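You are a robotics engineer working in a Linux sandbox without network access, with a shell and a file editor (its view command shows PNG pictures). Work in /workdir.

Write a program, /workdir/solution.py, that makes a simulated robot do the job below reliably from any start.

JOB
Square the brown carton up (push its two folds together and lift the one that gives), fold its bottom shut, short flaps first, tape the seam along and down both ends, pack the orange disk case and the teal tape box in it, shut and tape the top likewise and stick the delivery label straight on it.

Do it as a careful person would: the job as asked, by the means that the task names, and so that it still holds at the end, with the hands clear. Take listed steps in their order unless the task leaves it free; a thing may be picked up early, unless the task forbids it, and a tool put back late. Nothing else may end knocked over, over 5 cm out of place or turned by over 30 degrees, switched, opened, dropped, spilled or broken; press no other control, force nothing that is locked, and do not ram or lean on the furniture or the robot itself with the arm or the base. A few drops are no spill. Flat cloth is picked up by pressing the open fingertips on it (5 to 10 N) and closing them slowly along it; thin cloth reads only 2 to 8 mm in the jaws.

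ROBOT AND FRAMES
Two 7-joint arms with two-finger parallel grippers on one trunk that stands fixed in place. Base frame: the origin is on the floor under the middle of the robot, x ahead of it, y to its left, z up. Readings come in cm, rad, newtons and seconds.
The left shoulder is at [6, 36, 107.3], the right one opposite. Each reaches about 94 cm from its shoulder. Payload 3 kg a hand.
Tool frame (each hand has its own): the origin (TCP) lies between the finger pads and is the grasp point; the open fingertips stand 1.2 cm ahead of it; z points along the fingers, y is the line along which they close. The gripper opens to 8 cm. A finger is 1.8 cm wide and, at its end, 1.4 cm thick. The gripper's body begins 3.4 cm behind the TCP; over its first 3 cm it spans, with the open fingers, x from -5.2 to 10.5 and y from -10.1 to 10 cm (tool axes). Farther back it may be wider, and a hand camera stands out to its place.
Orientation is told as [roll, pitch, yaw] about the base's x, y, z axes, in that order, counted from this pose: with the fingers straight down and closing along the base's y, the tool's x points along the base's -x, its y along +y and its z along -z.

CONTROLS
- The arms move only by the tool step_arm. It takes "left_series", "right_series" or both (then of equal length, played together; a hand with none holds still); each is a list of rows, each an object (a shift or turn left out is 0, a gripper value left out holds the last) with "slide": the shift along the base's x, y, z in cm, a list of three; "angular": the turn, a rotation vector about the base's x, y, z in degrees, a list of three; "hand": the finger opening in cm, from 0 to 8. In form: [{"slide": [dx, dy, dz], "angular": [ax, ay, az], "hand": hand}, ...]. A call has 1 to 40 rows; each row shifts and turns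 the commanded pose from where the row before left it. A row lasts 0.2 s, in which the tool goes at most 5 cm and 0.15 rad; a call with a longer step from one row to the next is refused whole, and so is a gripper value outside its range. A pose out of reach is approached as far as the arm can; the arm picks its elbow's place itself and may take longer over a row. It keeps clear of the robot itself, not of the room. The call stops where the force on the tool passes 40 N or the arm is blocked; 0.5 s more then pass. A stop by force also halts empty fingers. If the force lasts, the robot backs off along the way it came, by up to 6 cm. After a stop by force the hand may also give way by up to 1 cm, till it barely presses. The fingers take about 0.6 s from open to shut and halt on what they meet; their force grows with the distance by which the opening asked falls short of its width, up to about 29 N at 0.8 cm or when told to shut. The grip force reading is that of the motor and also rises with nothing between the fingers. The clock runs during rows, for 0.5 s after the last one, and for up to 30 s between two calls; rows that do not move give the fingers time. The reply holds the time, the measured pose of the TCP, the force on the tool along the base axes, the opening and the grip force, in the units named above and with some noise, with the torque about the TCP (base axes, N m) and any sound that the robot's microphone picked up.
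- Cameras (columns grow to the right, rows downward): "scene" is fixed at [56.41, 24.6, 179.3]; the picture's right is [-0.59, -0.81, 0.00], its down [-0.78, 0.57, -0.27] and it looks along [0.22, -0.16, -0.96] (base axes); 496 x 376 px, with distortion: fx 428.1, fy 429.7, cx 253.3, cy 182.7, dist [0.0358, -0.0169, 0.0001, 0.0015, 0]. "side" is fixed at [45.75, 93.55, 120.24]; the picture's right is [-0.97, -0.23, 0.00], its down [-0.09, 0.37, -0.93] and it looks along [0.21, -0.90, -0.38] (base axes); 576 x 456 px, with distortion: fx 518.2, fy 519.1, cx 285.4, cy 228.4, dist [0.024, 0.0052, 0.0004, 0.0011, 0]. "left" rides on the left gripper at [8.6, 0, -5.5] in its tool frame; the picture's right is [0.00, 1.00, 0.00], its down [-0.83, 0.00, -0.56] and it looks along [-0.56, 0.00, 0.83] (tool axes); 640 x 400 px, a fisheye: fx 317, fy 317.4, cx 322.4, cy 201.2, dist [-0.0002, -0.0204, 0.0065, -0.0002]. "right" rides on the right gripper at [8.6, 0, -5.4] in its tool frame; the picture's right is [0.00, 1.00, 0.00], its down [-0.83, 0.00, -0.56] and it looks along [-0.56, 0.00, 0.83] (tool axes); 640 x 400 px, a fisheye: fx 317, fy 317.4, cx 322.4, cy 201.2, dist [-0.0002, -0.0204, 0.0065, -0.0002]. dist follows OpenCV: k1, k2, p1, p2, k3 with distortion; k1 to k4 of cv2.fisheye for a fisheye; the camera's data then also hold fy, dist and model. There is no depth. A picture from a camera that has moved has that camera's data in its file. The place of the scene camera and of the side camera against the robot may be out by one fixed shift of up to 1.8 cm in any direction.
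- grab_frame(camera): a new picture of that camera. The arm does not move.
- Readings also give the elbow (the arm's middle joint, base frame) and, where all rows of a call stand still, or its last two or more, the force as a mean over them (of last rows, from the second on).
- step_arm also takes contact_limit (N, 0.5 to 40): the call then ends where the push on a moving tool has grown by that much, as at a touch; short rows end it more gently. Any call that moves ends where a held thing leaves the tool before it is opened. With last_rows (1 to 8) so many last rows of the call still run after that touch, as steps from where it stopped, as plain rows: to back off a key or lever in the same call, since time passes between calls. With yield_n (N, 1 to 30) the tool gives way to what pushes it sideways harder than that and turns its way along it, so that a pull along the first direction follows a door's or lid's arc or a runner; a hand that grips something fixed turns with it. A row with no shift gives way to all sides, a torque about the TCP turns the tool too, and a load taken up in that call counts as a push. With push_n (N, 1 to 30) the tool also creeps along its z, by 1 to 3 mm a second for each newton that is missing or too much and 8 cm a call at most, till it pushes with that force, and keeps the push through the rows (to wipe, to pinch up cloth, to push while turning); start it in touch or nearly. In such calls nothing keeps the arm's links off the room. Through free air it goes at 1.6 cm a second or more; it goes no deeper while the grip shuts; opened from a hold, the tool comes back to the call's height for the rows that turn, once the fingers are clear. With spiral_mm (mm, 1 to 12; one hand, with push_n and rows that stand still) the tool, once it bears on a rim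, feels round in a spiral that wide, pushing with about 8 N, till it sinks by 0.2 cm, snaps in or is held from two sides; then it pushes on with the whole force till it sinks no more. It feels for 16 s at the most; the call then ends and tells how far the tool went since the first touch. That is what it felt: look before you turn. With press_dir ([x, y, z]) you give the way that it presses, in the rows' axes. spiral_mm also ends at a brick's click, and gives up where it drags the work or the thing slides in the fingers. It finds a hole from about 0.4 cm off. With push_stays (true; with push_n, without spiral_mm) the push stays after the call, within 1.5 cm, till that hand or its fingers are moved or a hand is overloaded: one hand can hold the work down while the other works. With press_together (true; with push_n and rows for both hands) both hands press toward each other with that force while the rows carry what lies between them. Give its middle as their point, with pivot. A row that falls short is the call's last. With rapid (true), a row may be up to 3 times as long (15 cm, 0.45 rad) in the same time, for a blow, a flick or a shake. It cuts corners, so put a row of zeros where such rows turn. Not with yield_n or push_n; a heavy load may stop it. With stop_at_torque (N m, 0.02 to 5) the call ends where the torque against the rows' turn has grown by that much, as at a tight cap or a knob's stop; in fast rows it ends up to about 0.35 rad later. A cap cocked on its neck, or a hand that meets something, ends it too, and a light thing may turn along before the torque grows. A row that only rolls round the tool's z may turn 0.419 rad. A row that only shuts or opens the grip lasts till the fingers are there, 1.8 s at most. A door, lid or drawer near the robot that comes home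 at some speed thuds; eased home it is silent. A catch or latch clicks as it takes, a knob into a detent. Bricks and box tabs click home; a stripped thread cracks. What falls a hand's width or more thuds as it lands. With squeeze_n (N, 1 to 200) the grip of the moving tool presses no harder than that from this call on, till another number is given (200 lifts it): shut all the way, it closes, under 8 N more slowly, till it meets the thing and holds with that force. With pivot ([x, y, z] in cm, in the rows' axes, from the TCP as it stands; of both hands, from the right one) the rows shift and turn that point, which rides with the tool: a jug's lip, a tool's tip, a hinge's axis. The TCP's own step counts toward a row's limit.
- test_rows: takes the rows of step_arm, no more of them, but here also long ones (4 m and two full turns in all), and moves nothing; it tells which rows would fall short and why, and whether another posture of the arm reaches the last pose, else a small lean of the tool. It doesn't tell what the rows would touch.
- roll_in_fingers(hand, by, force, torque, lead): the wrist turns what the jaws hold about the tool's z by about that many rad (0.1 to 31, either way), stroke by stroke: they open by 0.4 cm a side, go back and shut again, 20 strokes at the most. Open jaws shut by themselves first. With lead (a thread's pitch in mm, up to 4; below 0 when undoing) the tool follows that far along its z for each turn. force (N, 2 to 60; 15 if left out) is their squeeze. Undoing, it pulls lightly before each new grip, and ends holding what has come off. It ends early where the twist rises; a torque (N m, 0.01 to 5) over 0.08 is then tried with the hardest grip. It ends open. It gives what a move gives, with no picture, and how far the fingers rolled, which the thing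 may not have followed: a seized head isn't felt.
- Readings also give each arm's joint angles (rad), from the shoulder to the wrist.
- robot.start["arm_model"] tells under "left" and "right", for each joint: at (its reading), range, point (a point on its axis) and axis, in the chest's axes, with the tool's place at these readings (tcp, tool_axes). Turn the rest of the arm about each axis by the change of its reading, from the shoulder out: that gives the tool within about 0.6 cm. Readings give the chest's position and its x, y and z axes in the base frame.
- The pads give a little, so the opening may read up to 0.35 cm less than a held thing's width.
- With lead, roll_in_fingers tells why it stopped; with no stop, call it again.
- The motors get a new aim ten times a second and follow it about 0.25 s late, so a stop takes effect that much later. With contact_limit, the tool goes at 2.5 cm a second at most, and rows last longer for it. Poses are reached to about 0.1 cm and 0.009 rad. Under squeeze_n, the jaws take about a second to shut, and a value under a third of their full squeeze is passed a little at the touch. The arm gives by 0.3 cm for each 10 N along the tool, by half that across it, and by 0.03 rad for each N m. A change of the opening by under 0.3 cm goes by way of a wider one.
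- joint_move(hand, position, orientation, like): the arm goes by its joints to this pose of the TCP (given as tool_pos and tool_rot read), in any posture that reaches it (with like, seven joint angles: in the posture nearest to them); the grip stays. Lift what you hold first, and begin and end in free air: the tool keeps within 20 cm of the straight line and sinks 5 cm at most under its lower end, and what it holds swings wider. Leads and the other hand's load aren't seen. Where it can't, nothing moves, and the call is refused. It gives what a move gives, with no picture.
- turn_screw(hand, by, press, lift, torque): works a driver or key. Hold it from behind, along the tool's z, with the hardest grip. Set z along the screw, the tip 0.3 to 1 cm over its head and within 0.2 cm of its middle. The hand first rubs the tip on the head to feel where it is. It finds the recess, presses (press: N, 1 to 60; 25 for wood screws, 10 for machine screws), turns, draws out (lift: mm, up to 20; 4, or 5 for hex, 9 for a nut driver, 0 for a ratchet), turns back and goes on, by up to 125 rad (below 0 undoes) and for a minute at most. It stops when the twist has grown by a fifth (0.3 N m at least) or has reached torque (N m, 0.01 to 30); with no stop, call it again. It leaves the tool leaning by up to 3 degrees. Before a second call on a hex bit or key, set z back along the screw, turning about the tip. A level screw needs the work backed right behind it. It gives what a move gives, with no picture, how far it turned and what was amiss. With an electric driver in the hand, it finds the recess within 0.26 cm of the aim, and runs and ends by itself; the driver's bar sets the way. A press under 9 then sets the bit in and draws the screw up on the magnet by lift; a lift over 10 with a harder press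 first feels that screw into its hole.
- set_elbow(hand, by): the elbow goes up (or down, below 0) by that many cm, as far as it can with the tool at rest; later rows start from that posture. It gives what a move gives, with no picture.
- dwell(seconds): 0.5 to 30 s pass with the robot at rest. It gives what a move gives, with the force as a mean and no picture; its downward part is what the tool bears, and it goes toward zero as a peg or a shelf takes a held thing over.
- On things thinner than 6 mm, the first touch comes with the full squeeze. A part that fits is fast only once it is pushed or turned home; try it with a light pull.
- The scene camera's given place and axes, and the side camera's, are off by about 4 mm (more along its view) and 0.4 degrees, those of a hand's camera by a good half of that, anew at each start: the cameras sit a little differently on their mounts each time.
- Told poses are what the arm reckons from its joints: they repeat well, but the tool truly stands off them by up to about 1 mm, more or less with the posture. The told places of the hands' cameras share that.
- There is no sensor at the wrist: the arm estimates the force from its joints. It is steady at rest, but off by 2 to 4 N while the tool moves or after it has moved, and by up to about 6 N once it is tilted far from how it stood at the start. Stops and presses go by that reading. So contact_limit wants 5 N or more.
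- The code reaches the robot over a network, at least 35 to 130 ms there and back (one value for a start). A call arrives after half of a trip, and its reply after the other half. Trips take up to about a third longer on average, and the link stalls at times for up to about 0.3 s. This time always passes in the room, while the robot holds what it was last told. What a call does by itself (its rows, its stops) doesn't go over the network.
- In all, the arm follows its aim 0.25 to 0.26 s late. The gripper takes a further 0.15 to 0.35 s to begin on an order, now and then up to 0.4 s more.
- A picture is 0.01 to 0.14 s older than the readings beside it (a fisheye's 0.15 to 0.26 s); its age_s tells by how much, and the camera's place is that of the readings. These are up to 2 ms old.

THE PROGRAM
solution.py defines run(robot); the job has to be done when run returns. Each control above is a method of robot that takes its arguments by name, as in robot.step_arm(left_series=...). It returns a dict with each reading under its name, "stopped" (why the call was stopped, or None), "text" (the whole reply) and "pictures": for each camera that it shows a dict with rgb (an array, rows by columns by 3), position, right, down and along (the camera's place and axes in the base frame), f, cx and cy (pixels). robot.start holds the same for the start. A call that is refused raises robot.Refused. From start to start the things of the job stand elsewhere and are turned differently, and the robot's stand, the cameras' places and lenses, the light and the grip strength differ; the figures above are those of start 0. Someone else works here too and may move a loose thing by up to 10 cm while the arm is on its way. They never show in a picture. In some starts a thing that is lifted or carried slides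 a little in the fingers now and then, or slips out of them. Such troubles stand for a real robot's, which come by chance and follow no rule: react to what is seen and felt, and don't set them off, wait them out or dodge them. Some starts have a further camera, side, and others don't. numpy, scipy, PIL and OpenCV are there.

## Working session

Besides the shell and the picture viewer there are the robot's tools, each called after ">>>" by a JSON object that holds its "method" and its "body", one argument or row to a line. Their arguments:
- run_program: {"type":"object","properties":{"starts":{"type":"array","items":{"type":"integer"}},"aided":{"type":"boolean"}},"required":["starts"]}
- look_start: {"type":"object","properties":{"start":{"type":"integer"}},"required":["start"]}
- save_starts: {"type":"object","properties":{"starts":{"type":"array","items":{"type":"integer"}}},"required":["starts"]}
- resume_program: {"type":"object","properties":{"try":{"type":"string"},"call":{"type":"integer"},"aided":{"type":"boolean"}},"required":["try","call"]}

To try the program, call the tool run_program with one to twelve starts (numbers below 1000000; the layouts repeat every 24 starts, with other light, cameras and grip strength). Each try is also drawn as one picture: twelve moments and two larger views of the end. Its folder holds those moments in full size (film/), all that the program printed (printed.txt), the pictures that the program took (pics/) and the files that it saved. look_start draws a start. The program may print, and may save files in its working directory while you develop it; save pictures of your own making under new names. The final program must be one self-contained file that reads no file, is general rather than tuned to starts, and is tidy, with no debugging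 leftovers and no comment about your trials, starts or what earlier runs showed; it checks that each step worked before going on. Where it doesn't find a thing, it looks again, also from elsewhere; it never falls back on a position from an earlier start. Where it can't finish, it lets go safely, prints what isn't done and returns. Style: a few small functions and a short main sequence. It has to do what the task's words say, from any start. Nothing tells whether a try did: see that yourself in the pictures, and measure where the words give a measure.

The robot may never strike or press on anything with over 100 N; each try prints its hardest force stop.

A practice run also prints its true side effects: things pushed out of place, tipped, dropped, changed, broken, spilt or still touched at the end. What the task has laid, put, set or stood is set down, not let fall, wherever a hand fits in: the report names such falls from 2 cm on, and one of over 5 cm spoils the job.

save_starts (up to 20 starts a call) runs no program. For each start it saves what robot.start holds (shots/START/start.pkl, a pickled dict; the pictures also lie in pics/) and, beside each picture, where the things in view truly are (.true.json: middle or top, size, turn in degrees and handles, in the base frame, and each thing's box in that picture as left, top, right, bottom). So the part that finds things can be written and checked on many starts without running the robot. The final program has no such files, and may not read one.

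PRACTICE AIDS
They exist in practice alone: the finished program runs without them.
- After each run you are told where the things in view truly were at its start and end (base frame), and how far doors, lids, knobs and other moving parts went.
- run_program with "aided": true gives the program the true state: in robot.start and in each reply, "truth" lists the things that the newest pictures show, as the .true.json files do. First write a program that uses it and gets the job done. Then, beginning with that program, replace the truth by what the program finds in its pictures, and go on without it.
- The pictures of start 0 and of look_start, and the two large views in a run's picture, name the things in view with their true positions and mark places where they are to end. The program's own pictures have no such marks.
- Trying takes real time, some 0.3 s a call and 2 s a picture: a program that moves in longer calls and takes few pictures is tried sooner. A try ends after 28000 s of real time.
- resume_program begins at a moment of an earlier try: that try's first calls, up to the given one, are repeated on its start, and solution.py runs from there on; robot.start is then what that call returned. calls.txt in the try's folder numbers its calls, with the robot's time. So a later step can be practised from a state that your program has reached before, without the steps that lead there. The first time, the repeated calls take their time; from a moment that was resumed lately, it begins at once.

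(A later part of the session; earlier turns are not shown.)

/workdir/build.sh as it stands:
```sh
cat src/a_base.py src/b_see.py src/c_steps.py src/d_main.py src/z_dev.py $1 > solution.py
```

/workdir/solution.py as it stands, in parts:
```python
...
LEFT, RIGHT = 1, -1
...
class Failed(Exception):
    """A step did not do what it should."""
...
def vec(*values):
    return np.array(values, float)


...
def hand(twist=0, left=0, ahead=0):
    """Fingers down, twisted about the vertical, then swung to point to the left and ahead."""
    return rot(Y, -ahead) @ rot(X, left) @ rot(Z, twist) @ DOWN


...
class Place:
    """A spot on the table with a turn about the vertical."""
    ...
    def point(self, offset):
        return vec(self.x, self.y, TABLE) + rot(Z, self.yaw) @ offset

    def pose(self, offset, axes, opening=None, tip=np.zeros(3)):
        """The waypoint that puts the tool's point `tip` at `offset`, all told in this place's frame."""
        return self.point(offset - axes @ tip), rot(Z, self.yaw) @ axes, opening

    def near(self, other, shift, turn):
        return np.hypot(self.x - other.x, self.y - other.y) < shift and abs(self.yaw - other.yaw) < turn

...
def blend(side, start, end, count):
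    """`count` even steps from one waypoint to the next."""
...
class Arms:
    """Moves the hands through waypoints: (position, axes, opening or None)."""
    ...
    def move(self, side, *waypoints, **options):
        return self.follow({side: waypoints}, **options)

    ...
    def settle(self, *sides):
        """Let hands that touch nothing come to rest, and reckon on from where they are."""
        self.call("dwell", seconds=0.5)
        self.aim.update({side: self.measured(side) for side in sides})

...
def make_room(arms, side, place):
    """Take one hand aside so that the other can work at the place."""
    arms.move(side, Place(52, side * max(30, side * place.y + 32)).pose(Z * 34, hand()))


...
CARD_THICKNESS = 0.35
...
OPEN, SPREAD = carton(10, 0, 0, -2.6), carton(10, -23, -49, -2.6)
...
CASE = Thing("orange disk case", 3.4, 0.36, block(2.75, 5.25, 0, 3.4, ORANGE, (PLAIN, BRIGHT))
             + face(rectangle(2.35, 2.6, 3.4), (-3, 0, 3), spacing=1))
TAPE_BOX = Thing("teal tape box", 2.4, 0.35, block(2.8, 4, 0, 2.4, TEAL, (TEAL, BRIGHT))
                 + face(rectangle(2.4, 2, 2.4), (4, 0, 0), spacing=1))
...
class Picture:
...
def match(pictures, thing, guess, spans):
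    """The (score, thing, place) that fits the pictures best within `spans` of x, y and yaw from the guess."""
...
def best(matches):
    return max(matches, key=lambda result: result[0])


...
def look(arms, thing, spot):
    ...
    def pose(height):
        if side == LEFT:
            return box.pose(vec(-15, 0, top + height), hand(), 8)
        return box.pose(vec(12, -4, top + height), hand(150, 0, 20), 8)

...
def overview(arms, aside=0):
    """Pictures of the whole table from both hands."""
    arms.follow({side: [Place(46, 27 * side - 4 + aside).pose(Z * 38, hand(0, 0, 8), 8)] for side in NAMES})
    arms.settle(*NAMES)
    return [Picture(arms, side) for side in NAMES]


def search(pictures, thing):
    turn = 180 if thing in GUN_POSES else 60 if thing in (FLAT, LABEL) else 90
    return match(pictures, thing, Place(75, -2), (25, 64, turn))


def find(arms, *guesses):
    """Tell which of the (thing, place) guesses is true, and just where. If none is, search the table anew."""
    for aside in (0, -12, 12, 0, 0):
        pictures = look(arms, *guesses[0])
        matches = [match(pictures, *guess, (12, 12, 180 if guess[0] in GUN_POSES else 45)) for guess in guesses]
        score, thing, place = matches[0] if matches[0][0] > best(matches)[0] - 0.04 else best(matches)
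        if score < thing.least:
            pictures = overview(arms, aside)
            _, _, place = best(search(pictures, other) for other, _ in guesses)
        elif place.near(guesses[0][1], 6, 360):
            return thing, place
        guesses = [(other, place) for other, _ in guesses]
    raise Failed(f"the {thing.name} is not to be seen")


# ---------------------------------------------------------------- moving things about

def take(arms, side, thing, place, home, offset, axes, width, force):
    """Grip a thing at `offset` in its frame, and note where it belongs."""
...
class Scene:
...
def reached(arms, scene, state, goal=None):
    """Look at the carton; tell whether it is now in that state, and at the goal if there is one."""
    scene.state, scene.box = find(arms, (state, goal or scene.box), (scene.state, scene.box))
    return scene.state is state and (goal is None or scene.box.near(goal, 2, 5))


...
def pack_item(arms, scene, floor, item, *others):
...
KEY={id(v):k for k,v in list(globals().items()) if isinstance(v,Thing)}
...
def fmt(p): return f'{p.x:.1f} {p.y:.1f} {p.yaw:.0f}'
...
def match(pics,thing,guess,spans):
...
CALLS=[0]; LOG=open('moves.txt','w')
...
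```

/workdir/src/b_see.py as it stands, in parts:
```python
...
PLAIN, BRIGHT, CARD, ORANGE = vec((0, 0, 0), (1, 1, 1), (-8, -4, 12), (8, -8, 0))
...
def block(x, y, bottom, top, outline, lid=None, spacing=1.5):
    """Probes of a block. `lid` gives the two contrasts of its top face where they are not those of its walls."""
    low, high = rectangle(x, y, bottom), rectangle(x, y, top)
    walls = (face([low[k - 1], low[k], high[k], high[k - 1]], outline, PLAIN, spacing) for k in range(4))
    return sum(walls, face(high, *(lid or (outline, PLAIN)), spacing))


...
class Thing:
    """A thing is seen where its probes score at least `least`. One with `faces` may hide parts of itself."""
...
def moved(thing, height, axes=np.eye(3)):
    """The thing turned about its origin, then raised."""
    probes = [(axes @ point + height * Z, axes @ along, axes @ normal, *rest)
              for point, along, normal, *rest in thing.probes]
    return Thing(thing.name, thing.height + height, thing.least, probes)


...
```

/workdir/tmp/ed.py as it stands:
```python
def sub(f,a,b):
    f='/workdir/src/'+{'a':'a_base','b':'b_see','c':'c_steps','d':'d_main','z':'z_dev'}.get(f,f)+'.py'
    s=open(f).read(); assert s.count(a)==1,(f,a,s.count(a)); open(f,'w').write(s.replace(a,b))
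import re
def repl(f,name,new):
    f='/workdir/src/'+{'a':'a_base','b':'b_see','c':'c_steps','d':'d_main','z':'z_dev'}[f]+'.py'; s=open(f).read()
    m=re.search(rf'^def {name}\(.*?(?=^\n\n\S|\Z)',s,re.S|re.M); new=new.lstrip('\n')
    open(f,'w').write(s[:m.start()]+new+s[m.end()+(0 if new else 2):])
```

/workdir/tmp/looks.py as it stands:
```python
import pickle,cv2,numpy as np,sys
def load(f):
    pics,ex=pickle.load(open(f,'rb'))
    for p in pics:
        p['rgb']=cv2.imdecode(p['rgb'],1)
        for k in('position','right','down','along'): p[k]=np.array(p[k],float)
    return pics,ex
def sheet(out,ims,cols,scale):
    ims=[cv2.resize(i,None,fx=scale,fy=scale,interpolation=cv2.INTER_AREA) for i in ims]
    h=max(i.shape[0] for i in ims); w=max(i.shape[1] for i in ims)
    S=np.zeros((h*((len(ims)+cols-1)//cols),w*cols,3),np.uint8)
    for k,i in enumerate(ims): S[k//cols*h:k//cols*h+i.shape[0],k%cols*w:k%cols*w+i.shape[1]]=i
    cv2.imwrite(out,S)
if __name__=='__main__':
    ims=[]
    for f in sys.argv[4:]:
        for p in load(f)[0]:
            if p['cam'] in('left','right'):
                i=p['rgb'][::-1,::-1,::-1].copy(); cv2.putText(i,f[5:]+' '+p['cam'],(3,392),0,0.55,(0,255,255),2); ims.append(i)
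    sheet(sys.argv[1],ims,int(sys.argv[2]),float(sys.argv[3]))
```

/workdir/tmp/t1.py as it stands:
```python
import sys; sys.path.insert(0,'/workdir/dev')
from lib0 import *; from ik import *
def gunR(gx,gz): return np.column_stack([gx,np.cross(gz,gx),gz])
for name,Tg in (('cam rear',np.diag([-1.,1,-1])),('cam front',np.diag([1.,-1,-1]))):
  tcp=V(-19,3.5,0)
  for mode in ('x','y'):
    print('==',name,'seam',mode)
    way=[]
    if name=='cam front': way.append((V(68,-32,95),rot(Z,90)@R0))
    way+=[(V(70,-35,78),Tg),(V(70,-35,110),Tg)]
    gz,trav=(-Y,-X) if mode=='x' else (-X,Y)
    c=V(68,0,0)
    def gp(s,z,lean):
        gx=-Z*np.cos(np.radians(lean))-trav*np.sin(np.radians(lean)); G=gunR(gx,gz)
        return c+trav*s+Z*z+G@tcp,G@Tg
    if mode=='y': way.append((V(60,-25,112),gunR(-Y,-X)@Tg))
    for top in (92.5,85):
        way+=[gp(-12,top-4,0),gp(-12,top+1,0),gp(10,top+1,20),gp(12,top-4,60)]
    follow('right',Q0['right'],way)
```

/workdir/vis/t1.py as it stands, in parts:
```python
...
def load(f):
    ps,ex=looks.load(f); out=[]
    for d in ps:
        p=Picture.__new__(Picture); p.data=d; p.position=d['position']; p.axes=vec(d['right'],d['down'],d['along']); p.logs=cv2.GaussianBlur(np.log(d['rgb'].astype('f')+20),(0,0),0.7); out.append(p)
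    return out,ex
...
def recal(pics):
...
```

View /workdir/tmp/o.png

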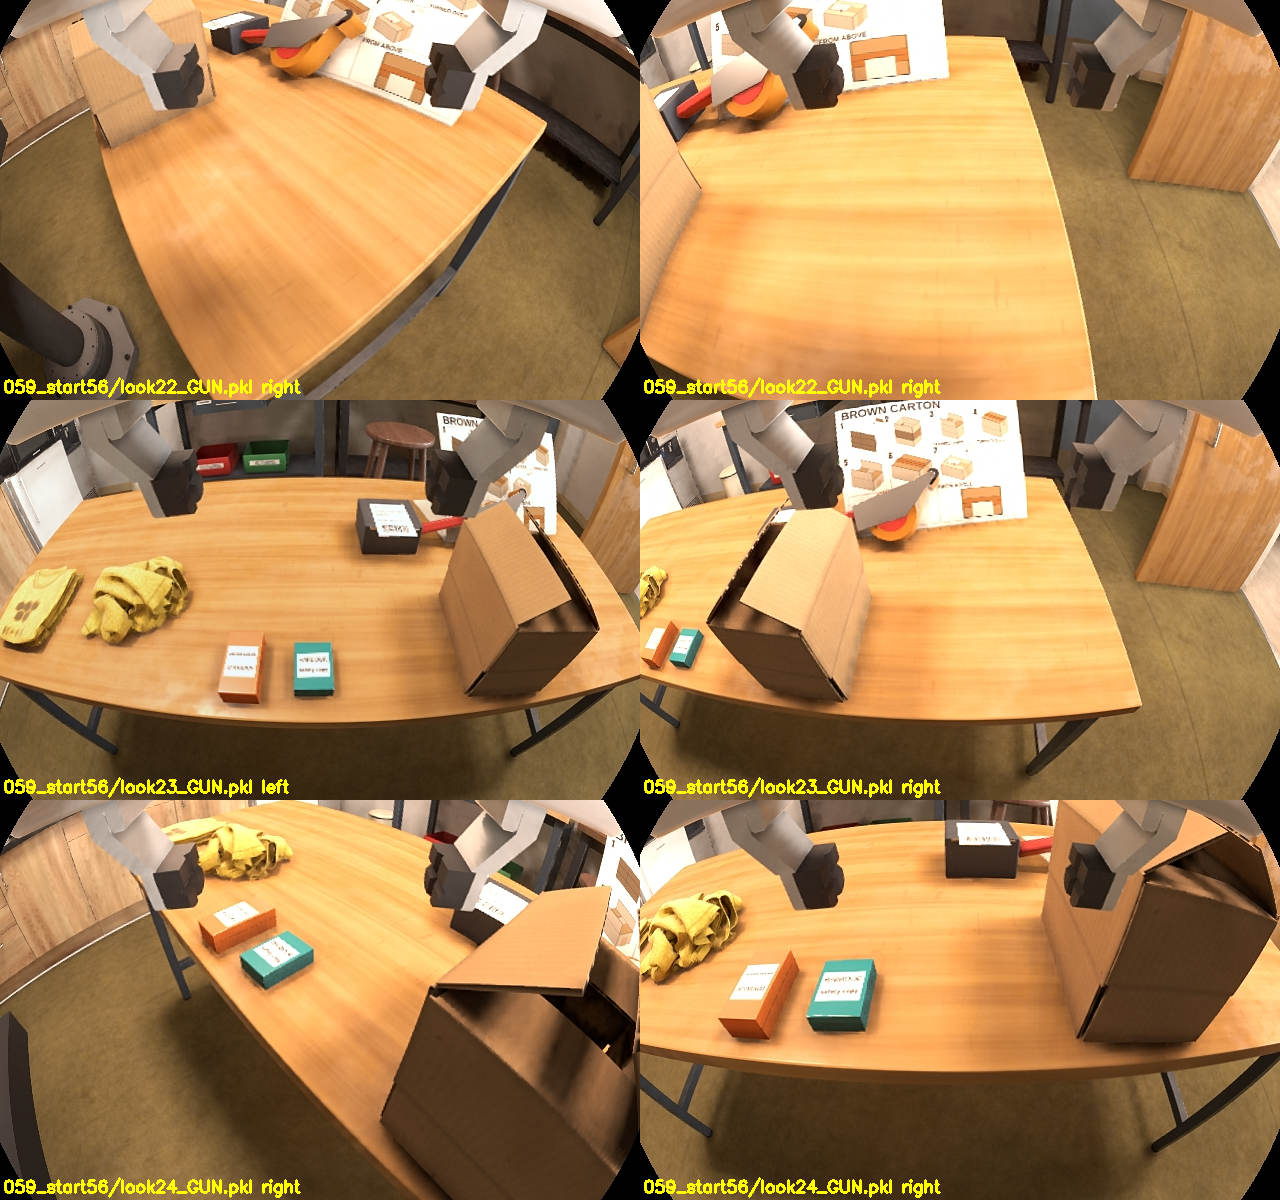

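```bash
cd /workdir; cat > tmp/e1.py <<'EOF'
import sys; sys.path+=['/workdir/tmp']
from ed import *
repl('b','find','''
def find(arms, *guesses):
    """Tell which of the (thing, place) guesses is true, and just where. If none is, search the table anew."""
    for aside in (0, -12, 12, 0, 0):
        pictures = look(arms, *guesses[0])
        matches = [match(pictures, *guess, (12, 12, 180 if guess[0] in GUN_POSES else 45)) for guess in guesses]
        score, thing, place = matches[0] if matches[0][0] > best(matches)[0] - 0.04 else best(matches)
        if score < thing.least:
            pictures = overview(arms, aside)
            score, thing, place = best(search(pictures, other) for other, _ in guesses)
        elif place.near(guesses[0][1], 6, 360):
            return thing, place
        if score > 0.6 * thing.least:
            guesses = [(other, place) for other, _ in guesses]
    raise Failed(f"the {thing.name} is not to be seen")
''')
EOF
python3 tmp/e1.py; grep -n 'SPREAD\|CASE\|TAPE_BOX' runs/051_start56/looks.txt | sed -n 9,22p; cat > ex/i1.py <<'EOF'
_put_in=put_in
def put_in(arms, item, place, box, floor):
    if not DROPS[item]: return _put_in(arms,item,place,box,floor)
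    y=DROPS[item].pop(0)
    axes, grasp = hand(-90, 22), item.height - 0.6
    make_room(arms, RIGHT, Place(box.x, box.y - 3))
    take(arms, LEFT, item, place, place, Z * grasp, axes, 5.5, 25)
    a=place.pose(Z*21,axes); b=box.pose(vec(0,1,21),axes); P=list(blend(LEFT,a,b,int(np.linalg.norm(a[0]-b[0])/4)+1))
    k=int(np.argmin([abs(p[0][1]-box.y-y) for p in P]))
    with suppress(Failed): arms.move(LEFT,a,*[(p[0],p[1],6.5 if i>=k-2 else None) for i,p in enumerate(P[:k+2])],step=4.5,turn=8.5)
    print(' drop',item.name,y,np.round(P[k][0]-box.point(0*Z),1)); arms.settle(LEFT); arms.homes.clear(); raise Failed('dropped')
_find=find
def find(arms,*g):
    t,p=_find(arms,*g)
    if t is not SPREAD or not p.near(g[0][1],1,3): print('  found',f'#{CALLS[0]}',KEY[id(t)],fmt(p),flush=True)
    return t,p
_li=lies_inside
def lies_inside(*a):
    r=_li(*a); print('  inside',r); return r
TRIES=6
def run(robot):
    arms=Arms(robot); box=Place(65,-7); spots=[Place(60,34,90),Place(60,23.6,90)]
    scene=Scene(box,box,spots,None,SPREAD,box,{CASE:spots[0],TAPE_BOX:spots[1]})
    try:
        reached(arms,scene,SPREAD)
        pack_item(arms, scene, CARD_THICKNESS, CASE, TAPE_BOX)
        pack_item(arms, scene, CARD_THICKNESS + CASE.height, TAPE_BOX)
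    except Failed as e: print('FAILED',e)
EOF
sh build.sh ex/i1.py; echo "DROPS={CASE:[22,16,12,5],TAPE_BOX:[18,14,10,3]}" >> solution.py
```

```text
33:20 #181 SPREAD 65.7 -7.0 -1 s0.65  
35:21 #185 CASE 59.9 34.1 90 s0.46  
36:22 #189 TAPE_BOX 60.1 23.5 91 s0.77  
37:23 #193 CASE 60.0 34.1 90 s0.44  
38:24 #197 TAPE_BOX 60.1 23.5 91 s0.76  
39:25 #201 CASE 59.7 34.0 87 s0.61  
40:26 #212 SPREAD 65.7 -7.0 -1 s0.65  
41:      SPREAD 65.7 -7.0 -1 s0.65 
43:28 #220 TAPE_BOX 60.0 23.6 91 s0.76  
44:29 #224 TAPE_BOX 60.0 23.6 91 s0.76  
45:30 #228 TAPE_BOX 60.1 23.6 91 s0.80  
46:31 #239 SPREAD 65.7 -7.0 -1 s0.67  
47:      SPREAD 65.7 -7.0 -1 s0.67 
50:      SPREAD 65.7 -7.0 -1 s0.53 
```

>>> {"method": "resume_program", "body": {
  "try": "051_start56",
  "call": 181
}}

```text
start 56: the program ran to its end; ended at 1051 s after 408 calls; force stops 0; side effects: delivery drive was dropped, not set down; picture: runs/060_start56/film.png
truly, at the start (base frame, cm): brown carton middle [74.1, -16.2, 75.2], turned -81.0 degrees; orange disk case middle [61.3, 18.7, 76.7], turned 106.0 degrees; brown carton inside top [69.9, -16.8, 82.8], turned -81.0 degrees; teal tape box middle [73.9, 11.1, 76.2], turned 3.0 degrees; delivery label middle [89.8, 8.0, 82.5], turned -88.0 degrees; brown carton back bottom flap middle [67.8, -32.3, 76.1], turned to 0.0 degrees (shut 90.0, open 0.0); brown carton right bottom flap middle [68.7, -35.2, 75.4], turned to -0.0 degrees (shut 90.0, open 0.0); brown carton front bottom flap middle [65.5, -17.5, 75.2], turned to 0.0 degrees (shut 90.0, open 0.0); brown carton left bottom flap middle [65.5, -14.4, 75.8], turned to 0.0 degrees (shut 90.0, open 0.0); brown carton back wall middle [76.4, -31.0, 76.1], turned to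 178.0 degrees (shut 90.0, open 0.0); brown carton left wall middle [73.6, -13.2, 75.8], turned to 2.0 degrees (shut 90.0, open 0.0); red tape gun middle [71.4, -48.9, 77.9], turned -6.0 degrees; brown carton back top flap middle [84.9, -29.7, 76.1], turned to 0.0 degrees (shut 90.0, open 0.0); brown carton front top flap middle [82.6, -14.8, 75.2], turned to 0.0 degrees (shut 90.0, open 0.0); brown carton left top flap middle [81.8, -11.9, 75.8], turned to 0.0 degrees (shut 90.0, open 0.0)
truly, at the end (base frame, cm): 
truly, parts that move: brown carton back bottom flap turns from 90 (shut) to 0 (open) degrees: 0 at the start, 0 to 90.5 on the way, 90.2 at the end; brown carton right bottom flap turns from 90 (shut) to 0 (open) degrees: -0 at the start, -0 to 98.1 on the way, 96.8 at the end; brown carton front bottom flap turns from 90 (shut) to 0 (open) degrees: 0 at the start, 0 to 90.6 on the way, 90.4 at the end; brown carton left bottom flap turns from 90 (shut) to 0 (open) degrees: 0 at the start, 0 to 98.8 on the way, 96.3 at the end; brown carton back wall turns from 90 (shut) to 0 (open) degrees: 178 at the start, 92.5 to 178 on the way, 92.6 at the end; brown carton left wall turns from 90 (shut) to 0 (open) degrees: 2 at the start, 2 to 87.5 on the way, 87.4 at the end; brown carton back top flap turns from 90 (shut) to 0 (open) degrees: 0 at the start, -100.2 to 1.3 on the way, -49.8 at the end; brown carton front top flap turns from 90 (shut) to 0 (open) degrees: 0 at the start, -96.3 to 1 on the way, -47.4 at the end
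d #71 CASE 61.7 17.2 70
  found #80 CASE 61.7 21.9 69
  found #89 CASE 59.9 23.4 89
 drop orange disk case 16 [-2.7 15.7 21. ]
put_in: dropped
   at #97 []
  inside False
  found #115 CASE 61.1 16.8 70
  found #119 TAPE_BOX 59.8 34.0 90
  found #123 TAPE_BOX 59.8 34.0 89
  found #127 CASE 61.1 16.8 70
  found #136 CASE 61.1 21.7 69
  found #145 CASE 59.7 23.4 89
 drop orange disk case 12 [-2.1 12.  21. ]
put_in: dropped
   at #153 []
  inside False
  found #171 CASE 61.8 12.7 58
  found #175 TAPE_BOX 59.8 34.0 90
  found #179 TAPE_BOX 59.8 34.0 90
  found #183 CASE 61.8 12.6 58
  found #192 CASE 61.8 21.9 57
  found #201 CASE 60.0 23.7 90
 drop orange disk case 5 [-0.6  4.7 21. ]
put_in: dropped
   at #209 []
   REACH take_pictures 404 ['left hand out of reach, approached as far as the arm can: row 1 (row 1: the arm is stretched; short by 1.1 cm and 0.0 rad)']
  inside False
  found #231 CASE 61.5 18.5 -10
  found #235 TAPE_BOX 59.8 34.0 90
  found #239 TAPE_BOX 59.8 34.0 90
  found #243 CASE 61.5 18.4 -10
  found #252 CASE 61.4 22.2 170
  found #262 CASE 60.0 23.6 92
put_in: the orange disk case has moved
   at #266 ['put_in:1109', 'put_in:745', 'take:489']
  inside False
   REACH take_pictures 404 ['left hand out of reach, approached as far as the arm can: row 16 (row 16: the arm is stretched; short by 1.5 cm and 0.0 rad)']
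  found #304 CASE 59.9 23.7 -87
  found #308 TAPE_BOX 59.8 34.0 90
  found #312 TAPE_BOX 59.8 34.0 90
   REACH take_pictures 404 ['left hand out of reach, approached as far as the arm can: row 16 (row 16: the arm is stretched; short by 1.4 cm and 0.0 rad)']
   REACH take_pictures 404 ['left hand out of reach, approached as far as the arm can: row 13 (row 13: the arm is stretched; short by 1.5 cm and 0.0 rad)']
  found #340 CASE 59.9 23.7 93
put_in: the orange disk case has moved
   at #344 ['put_in:1109', 'put_in:745', 'take:489']
  inside False
  found #358 CASE 59.9 23.7 93
  found #362 TAPE_BOX 59.8 33.9 89
  found #366 TAPE_BOX 59.8 34.0 90
   REACH take_pictures 404 ['left hand out of reach, approached as far as the arm can: row 16 (row 16: the arm is stretched; short by 1.4 cm and 0.0 rad)']
   REACH take_pictures 404 ['left hand out of reach, approached as far as the arm can: row 13 (row 13: the arm is stretched; short by 2.0 cm and 0.0 rad)']
  found #394 CASE 59.9 23.7 93
put_in: the orange disk case has moved
   at #398 ['put_in:1109', 'put_in:745', 'take:489']
  inside False
FAILED the orange disk case is not in the carton
```

```bash
cd /workdir; head -22 runs/060_start56/printed.txt | cut -c1-100; grep -v '^      ' runs/060_start56/looks.txt | awk '$2>"#200"' | sed -n '1,200p' | grep -E '#(2[1-9]|30)[0-9] ' | paste - - | cut -c1-120; ls runs/060_start56 | grep CASE | tr '\n' ' '
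```

```text
  found #8 CASE 59.9 34.0 90
  found #12 TAPE_BOX 60.1 23.5 91
  found #16 CASE 59.9 33.9 90
  found #20 TAPE_BOX 60.1 23.5 91
 drop orange disk case 22 [-2.9 22.8 21. ]
put_in: dropped
   at #28 []
  inside False
  found #50 CASE 62.0 16.1 69
  found #54 TAPE_BOX 60.1 23.7 89
  found #58 TAPE_BOX 60.1 23.7 89
  found #67 TAPE_BOX 59.8 34.0 90
  found #71 CASE 61.7 17.2 70
  found #80 CASE 61.7 21.9 69
  found #89 CASE 59.9 23.4 89
 drop orange disk case 16 [-2.7 15.7 21. ]
put_in: dropped
   at #97 []
  inside False
  found #115 CASE 61.1 16.8 70
  found #119 TAPE_BOX 59.8 34.0 90
  found #123 TAPE_BOX 59.8 34.0 89
39 #215 SPREAD 65.3 -6.7 -1 s0.64  	40 #219 IN 69.3 -7.7 3 s0.20  
41 #223 CASE 61.1 18.3 159 s0.30  	42 #227 CASE 61.6 18.6 -10 s0.35  
43 #231 CASE 61.5 18.5 -10 s0.45  	44 #235 TAPE_BOX 59.8 34.0 90 s0.77  
45 #239 TAPE_BOX 59.8 34.0 90 s0.77  	46 #243 CASE 61.5 18.4 -10 s0.46  
47 #252 CASE 61.4 22.2 170 s0.45  	48 #262 CASE 60.0 23.6 92 s0.36  
49 #266 CASE 57.9 33.4 83 s0.29  	50 #272 SPREAD 65.3 -7.2 -1 s0.67  
51 #276 IN 69.7 -7.0 2 s0.15  	52 #280 CASE 59.9 23.6 92 s0.36  
53 #284 CASE 61.9 -51.9 84 s0.26  	54 #288 CASE 61.6 -51.8 84 s0.31  
55 #292 CASE 59.9 23.3 91 s0.28  	56 #296 CASE 60.0 23.7 93 s0.36  
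57 #300 CASE 59.9 23.5 -89 s0.39  	58 #304 CASE 59.9 23.7 -87 s0.36  
59 #308 TAPE_BOX 59.8 34.0 90 s0.77  	
look02_CASE.pkl look04_CASE.pkl look06_CASE.pkl look09_CASE.pkl look10_CASE.pkl look11_CASE.pkl look15_CASE.pkl look16_CASE.pkl look17_CASE.pkl look18_CASE.pkl look21_CASE.pkl look22_CASE.pkl look25_CASE.pkl look26_CASE.pkl look27_CASE.pkl look28_CASE.pkl look31_CASE.pkl look32_CASE.pkl look35_CASE.pkl look36_CASE.pkl look37_CASE.pkl look38_CASE.pkl look41_CASE.pkl look42_CASE.pkl look43_CASE.pkl look46_CASE.pkl look47_CASE.pkl look48_CASE.pkl look49_CASE.pkl look52_CASE.pkl look53_CASE.pkl look54_CASE.pkl look55_CASE.pkl look56_CASE.pkl look57_CASE.pkl look58_CASE.pkl look61_CASE.pkl look62_CASE.pkl look63_CASE.pkl look64_CASE.pkl look65_CASE.pkl look66_CASE.pkl look67_CASE.pkl look68_CASE.pkl look71_CASE.pkl look74_CASE.pkl look75_CASE.pkl look76_CASE.pkl look77_CASE.pkl look78_CASE.pkl look79_CASE.pkl look80_CASE.pkl look81_CASE.pkl 
```

```bash
cd /workdir; python3 tmp/looks.py tmp/o.png 2 0.9 runs/060_start56/look{43,48,49,54}_CASE.pkl
```

```text
(no output)
```

View /workdir/tmp/o.png

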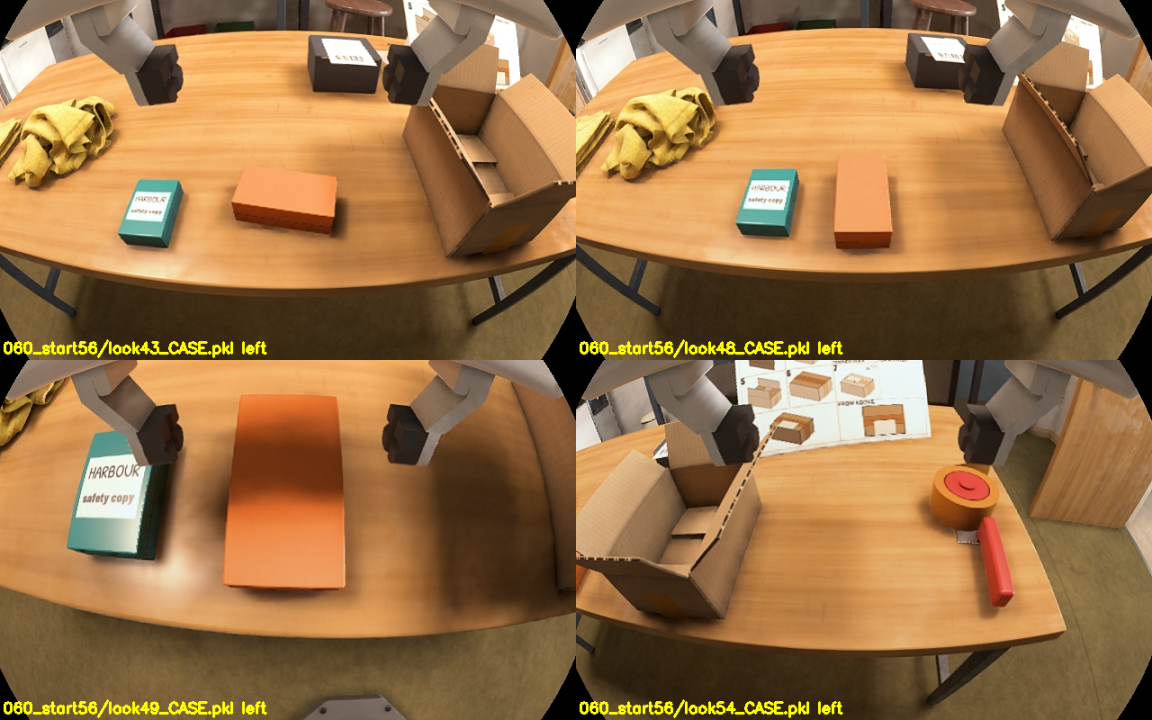

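```bash
cd /workdir; cat > vis/case3.py <<'EOF'
import sys; sys.path+=['/workdir/vis']
from t1 import *
from multiprocessing import Pool
B=Thing('b',3.4,.4,block(2.75, 5.25, 0, 3.4, ORANGE, (ORANGE, BRIGHT)))
def one(f):
    pics,ex=load(f); recal(pics); g=Place(**ex['guess']); s=f"{f[5:-4]:28s} n{len(pics)}"
    for M in (CASE,B):
        if '_IN' in f: sc,_,p=match(pics,moved(M,.35),g,(8,5,90))
        elif len(pics)==2: sc,_,p=search(pics,M)
        else: sc,_,p=match(pics,M,g,(12,12,45))
        s+=f' | {sc:.2f} {p.x:5.1f} {p.y:5.1f} {p.yaw:4.0f}'
    return s
G=lambda p:sorted(glob.glob('runs/'+p))
J=G('060*/look*_IN.pkl')+[G(f'060*/look{n:02d}_*')[0] for n in (9,21,31,41,42,43,48,49,53,54,55,57)]+G('051_start51/look0[69]_*')+G('051_start51/look10_*')+G('051_start58/look*_IN.pkl')[:1]
if __name__=='__main__':
    for l in Pool(2).imap(one,J): print(l)
EOF
python3 vis/case3.py
```

```text
060_start56/look08_IN        n1 | 0.14  69.7  -5.3    2 | 0.18  72.1  -2.9  -86
060_start56/look20_IN        n1 | 0.18  69.4  -7.9    1 | 0.19  72.2  -3.1  -87
060_start56/look30_IN        n1 | 0.19  69.4  -7.9    3 | 0.18  71.9  -2.9   99
060_start56/look40_IN        n1 | 0.20  69.3  -7.7    3 | 0.20  72.1  -3.2  -87
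060_start56/look51_IN        n1 | 0.15  69.7  -7.0    2 | 0.18  72.1  -3.2   94
060_start56/look70_IN        n1 | 0.19  69.5  -7.7    3 | 0.18  72.3  -3.3  -86
060_start56/look83_IN        n1 | 0.20  69.5  -6.4    3 | 0.18  72.2  -3.2  -86
060_start56/look09_CASE      n1 | 0.23  55.2  24.5   64 | 0.25  55.9  30.1   87
060_start56/look21_CASE      n1 | 0.73  61.1  16.8   70 | 0.35  61.2  16.8   70
060_start56/look31_CASE      n1 | 0.75  61.7  12.7   58 | 0.53  61.7  12.7   58
060_start56/look41_CASE      n1 | 0.30  61.1  18.3  159 | 0.32  63.7  15.3   77
060_start56/look42_CASE      n2 | 0.35  61.6  18.6  -10 | 0.34  61.6 -51.8   83
060_start56/look43_CASE      n1 | 0.45  61.5  18.5  -10 | 0.52  61.7  18.5  -10
060_start56/look48_CASE      n1 | 0.36  60.0  23.6   92 | 0.44  59.8  23.7   92
060_start56/look49_CASE      n1 | 0.26  61.7  33.3   89 | 0.50  59.4  23.4   92
060_start56/look53_CASE      n2 | 0.26  61.9 -51.9   84 | 0.30  61.4 -51.9   84
060_start56/look54_CASE      n1 | 0.31  61.6 -51.8   84 | 0.33  63.5 -51.9   85
060_start56/look55_CASE      n2 | 0.28  59.9  23.3   91 | 0.40  59.9  23.5   90
060_start56/look57_CASE      n2 | 0.39  59.9  23.5  -89 | 0.48  59.9  23.7  -90
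051_start51/look06_CASE      n1 | 0.18  75.9   4.2   27 | 0.22  53.7  -4.5    0
051_start51/look09_CASE      n2 | 0.27  74.6 -54.9   97 | 0.32  74.7 -54.9  -82
051_start51/look10_CASE      n1 | 0.29  80.9 -55.9 -133 | 0.30  85.8 -50.0 -120
051_start58/look32_IN        n1 | 0.13  69.0  -8.2    2 | 0.15  71.6  -3.6  -82
```

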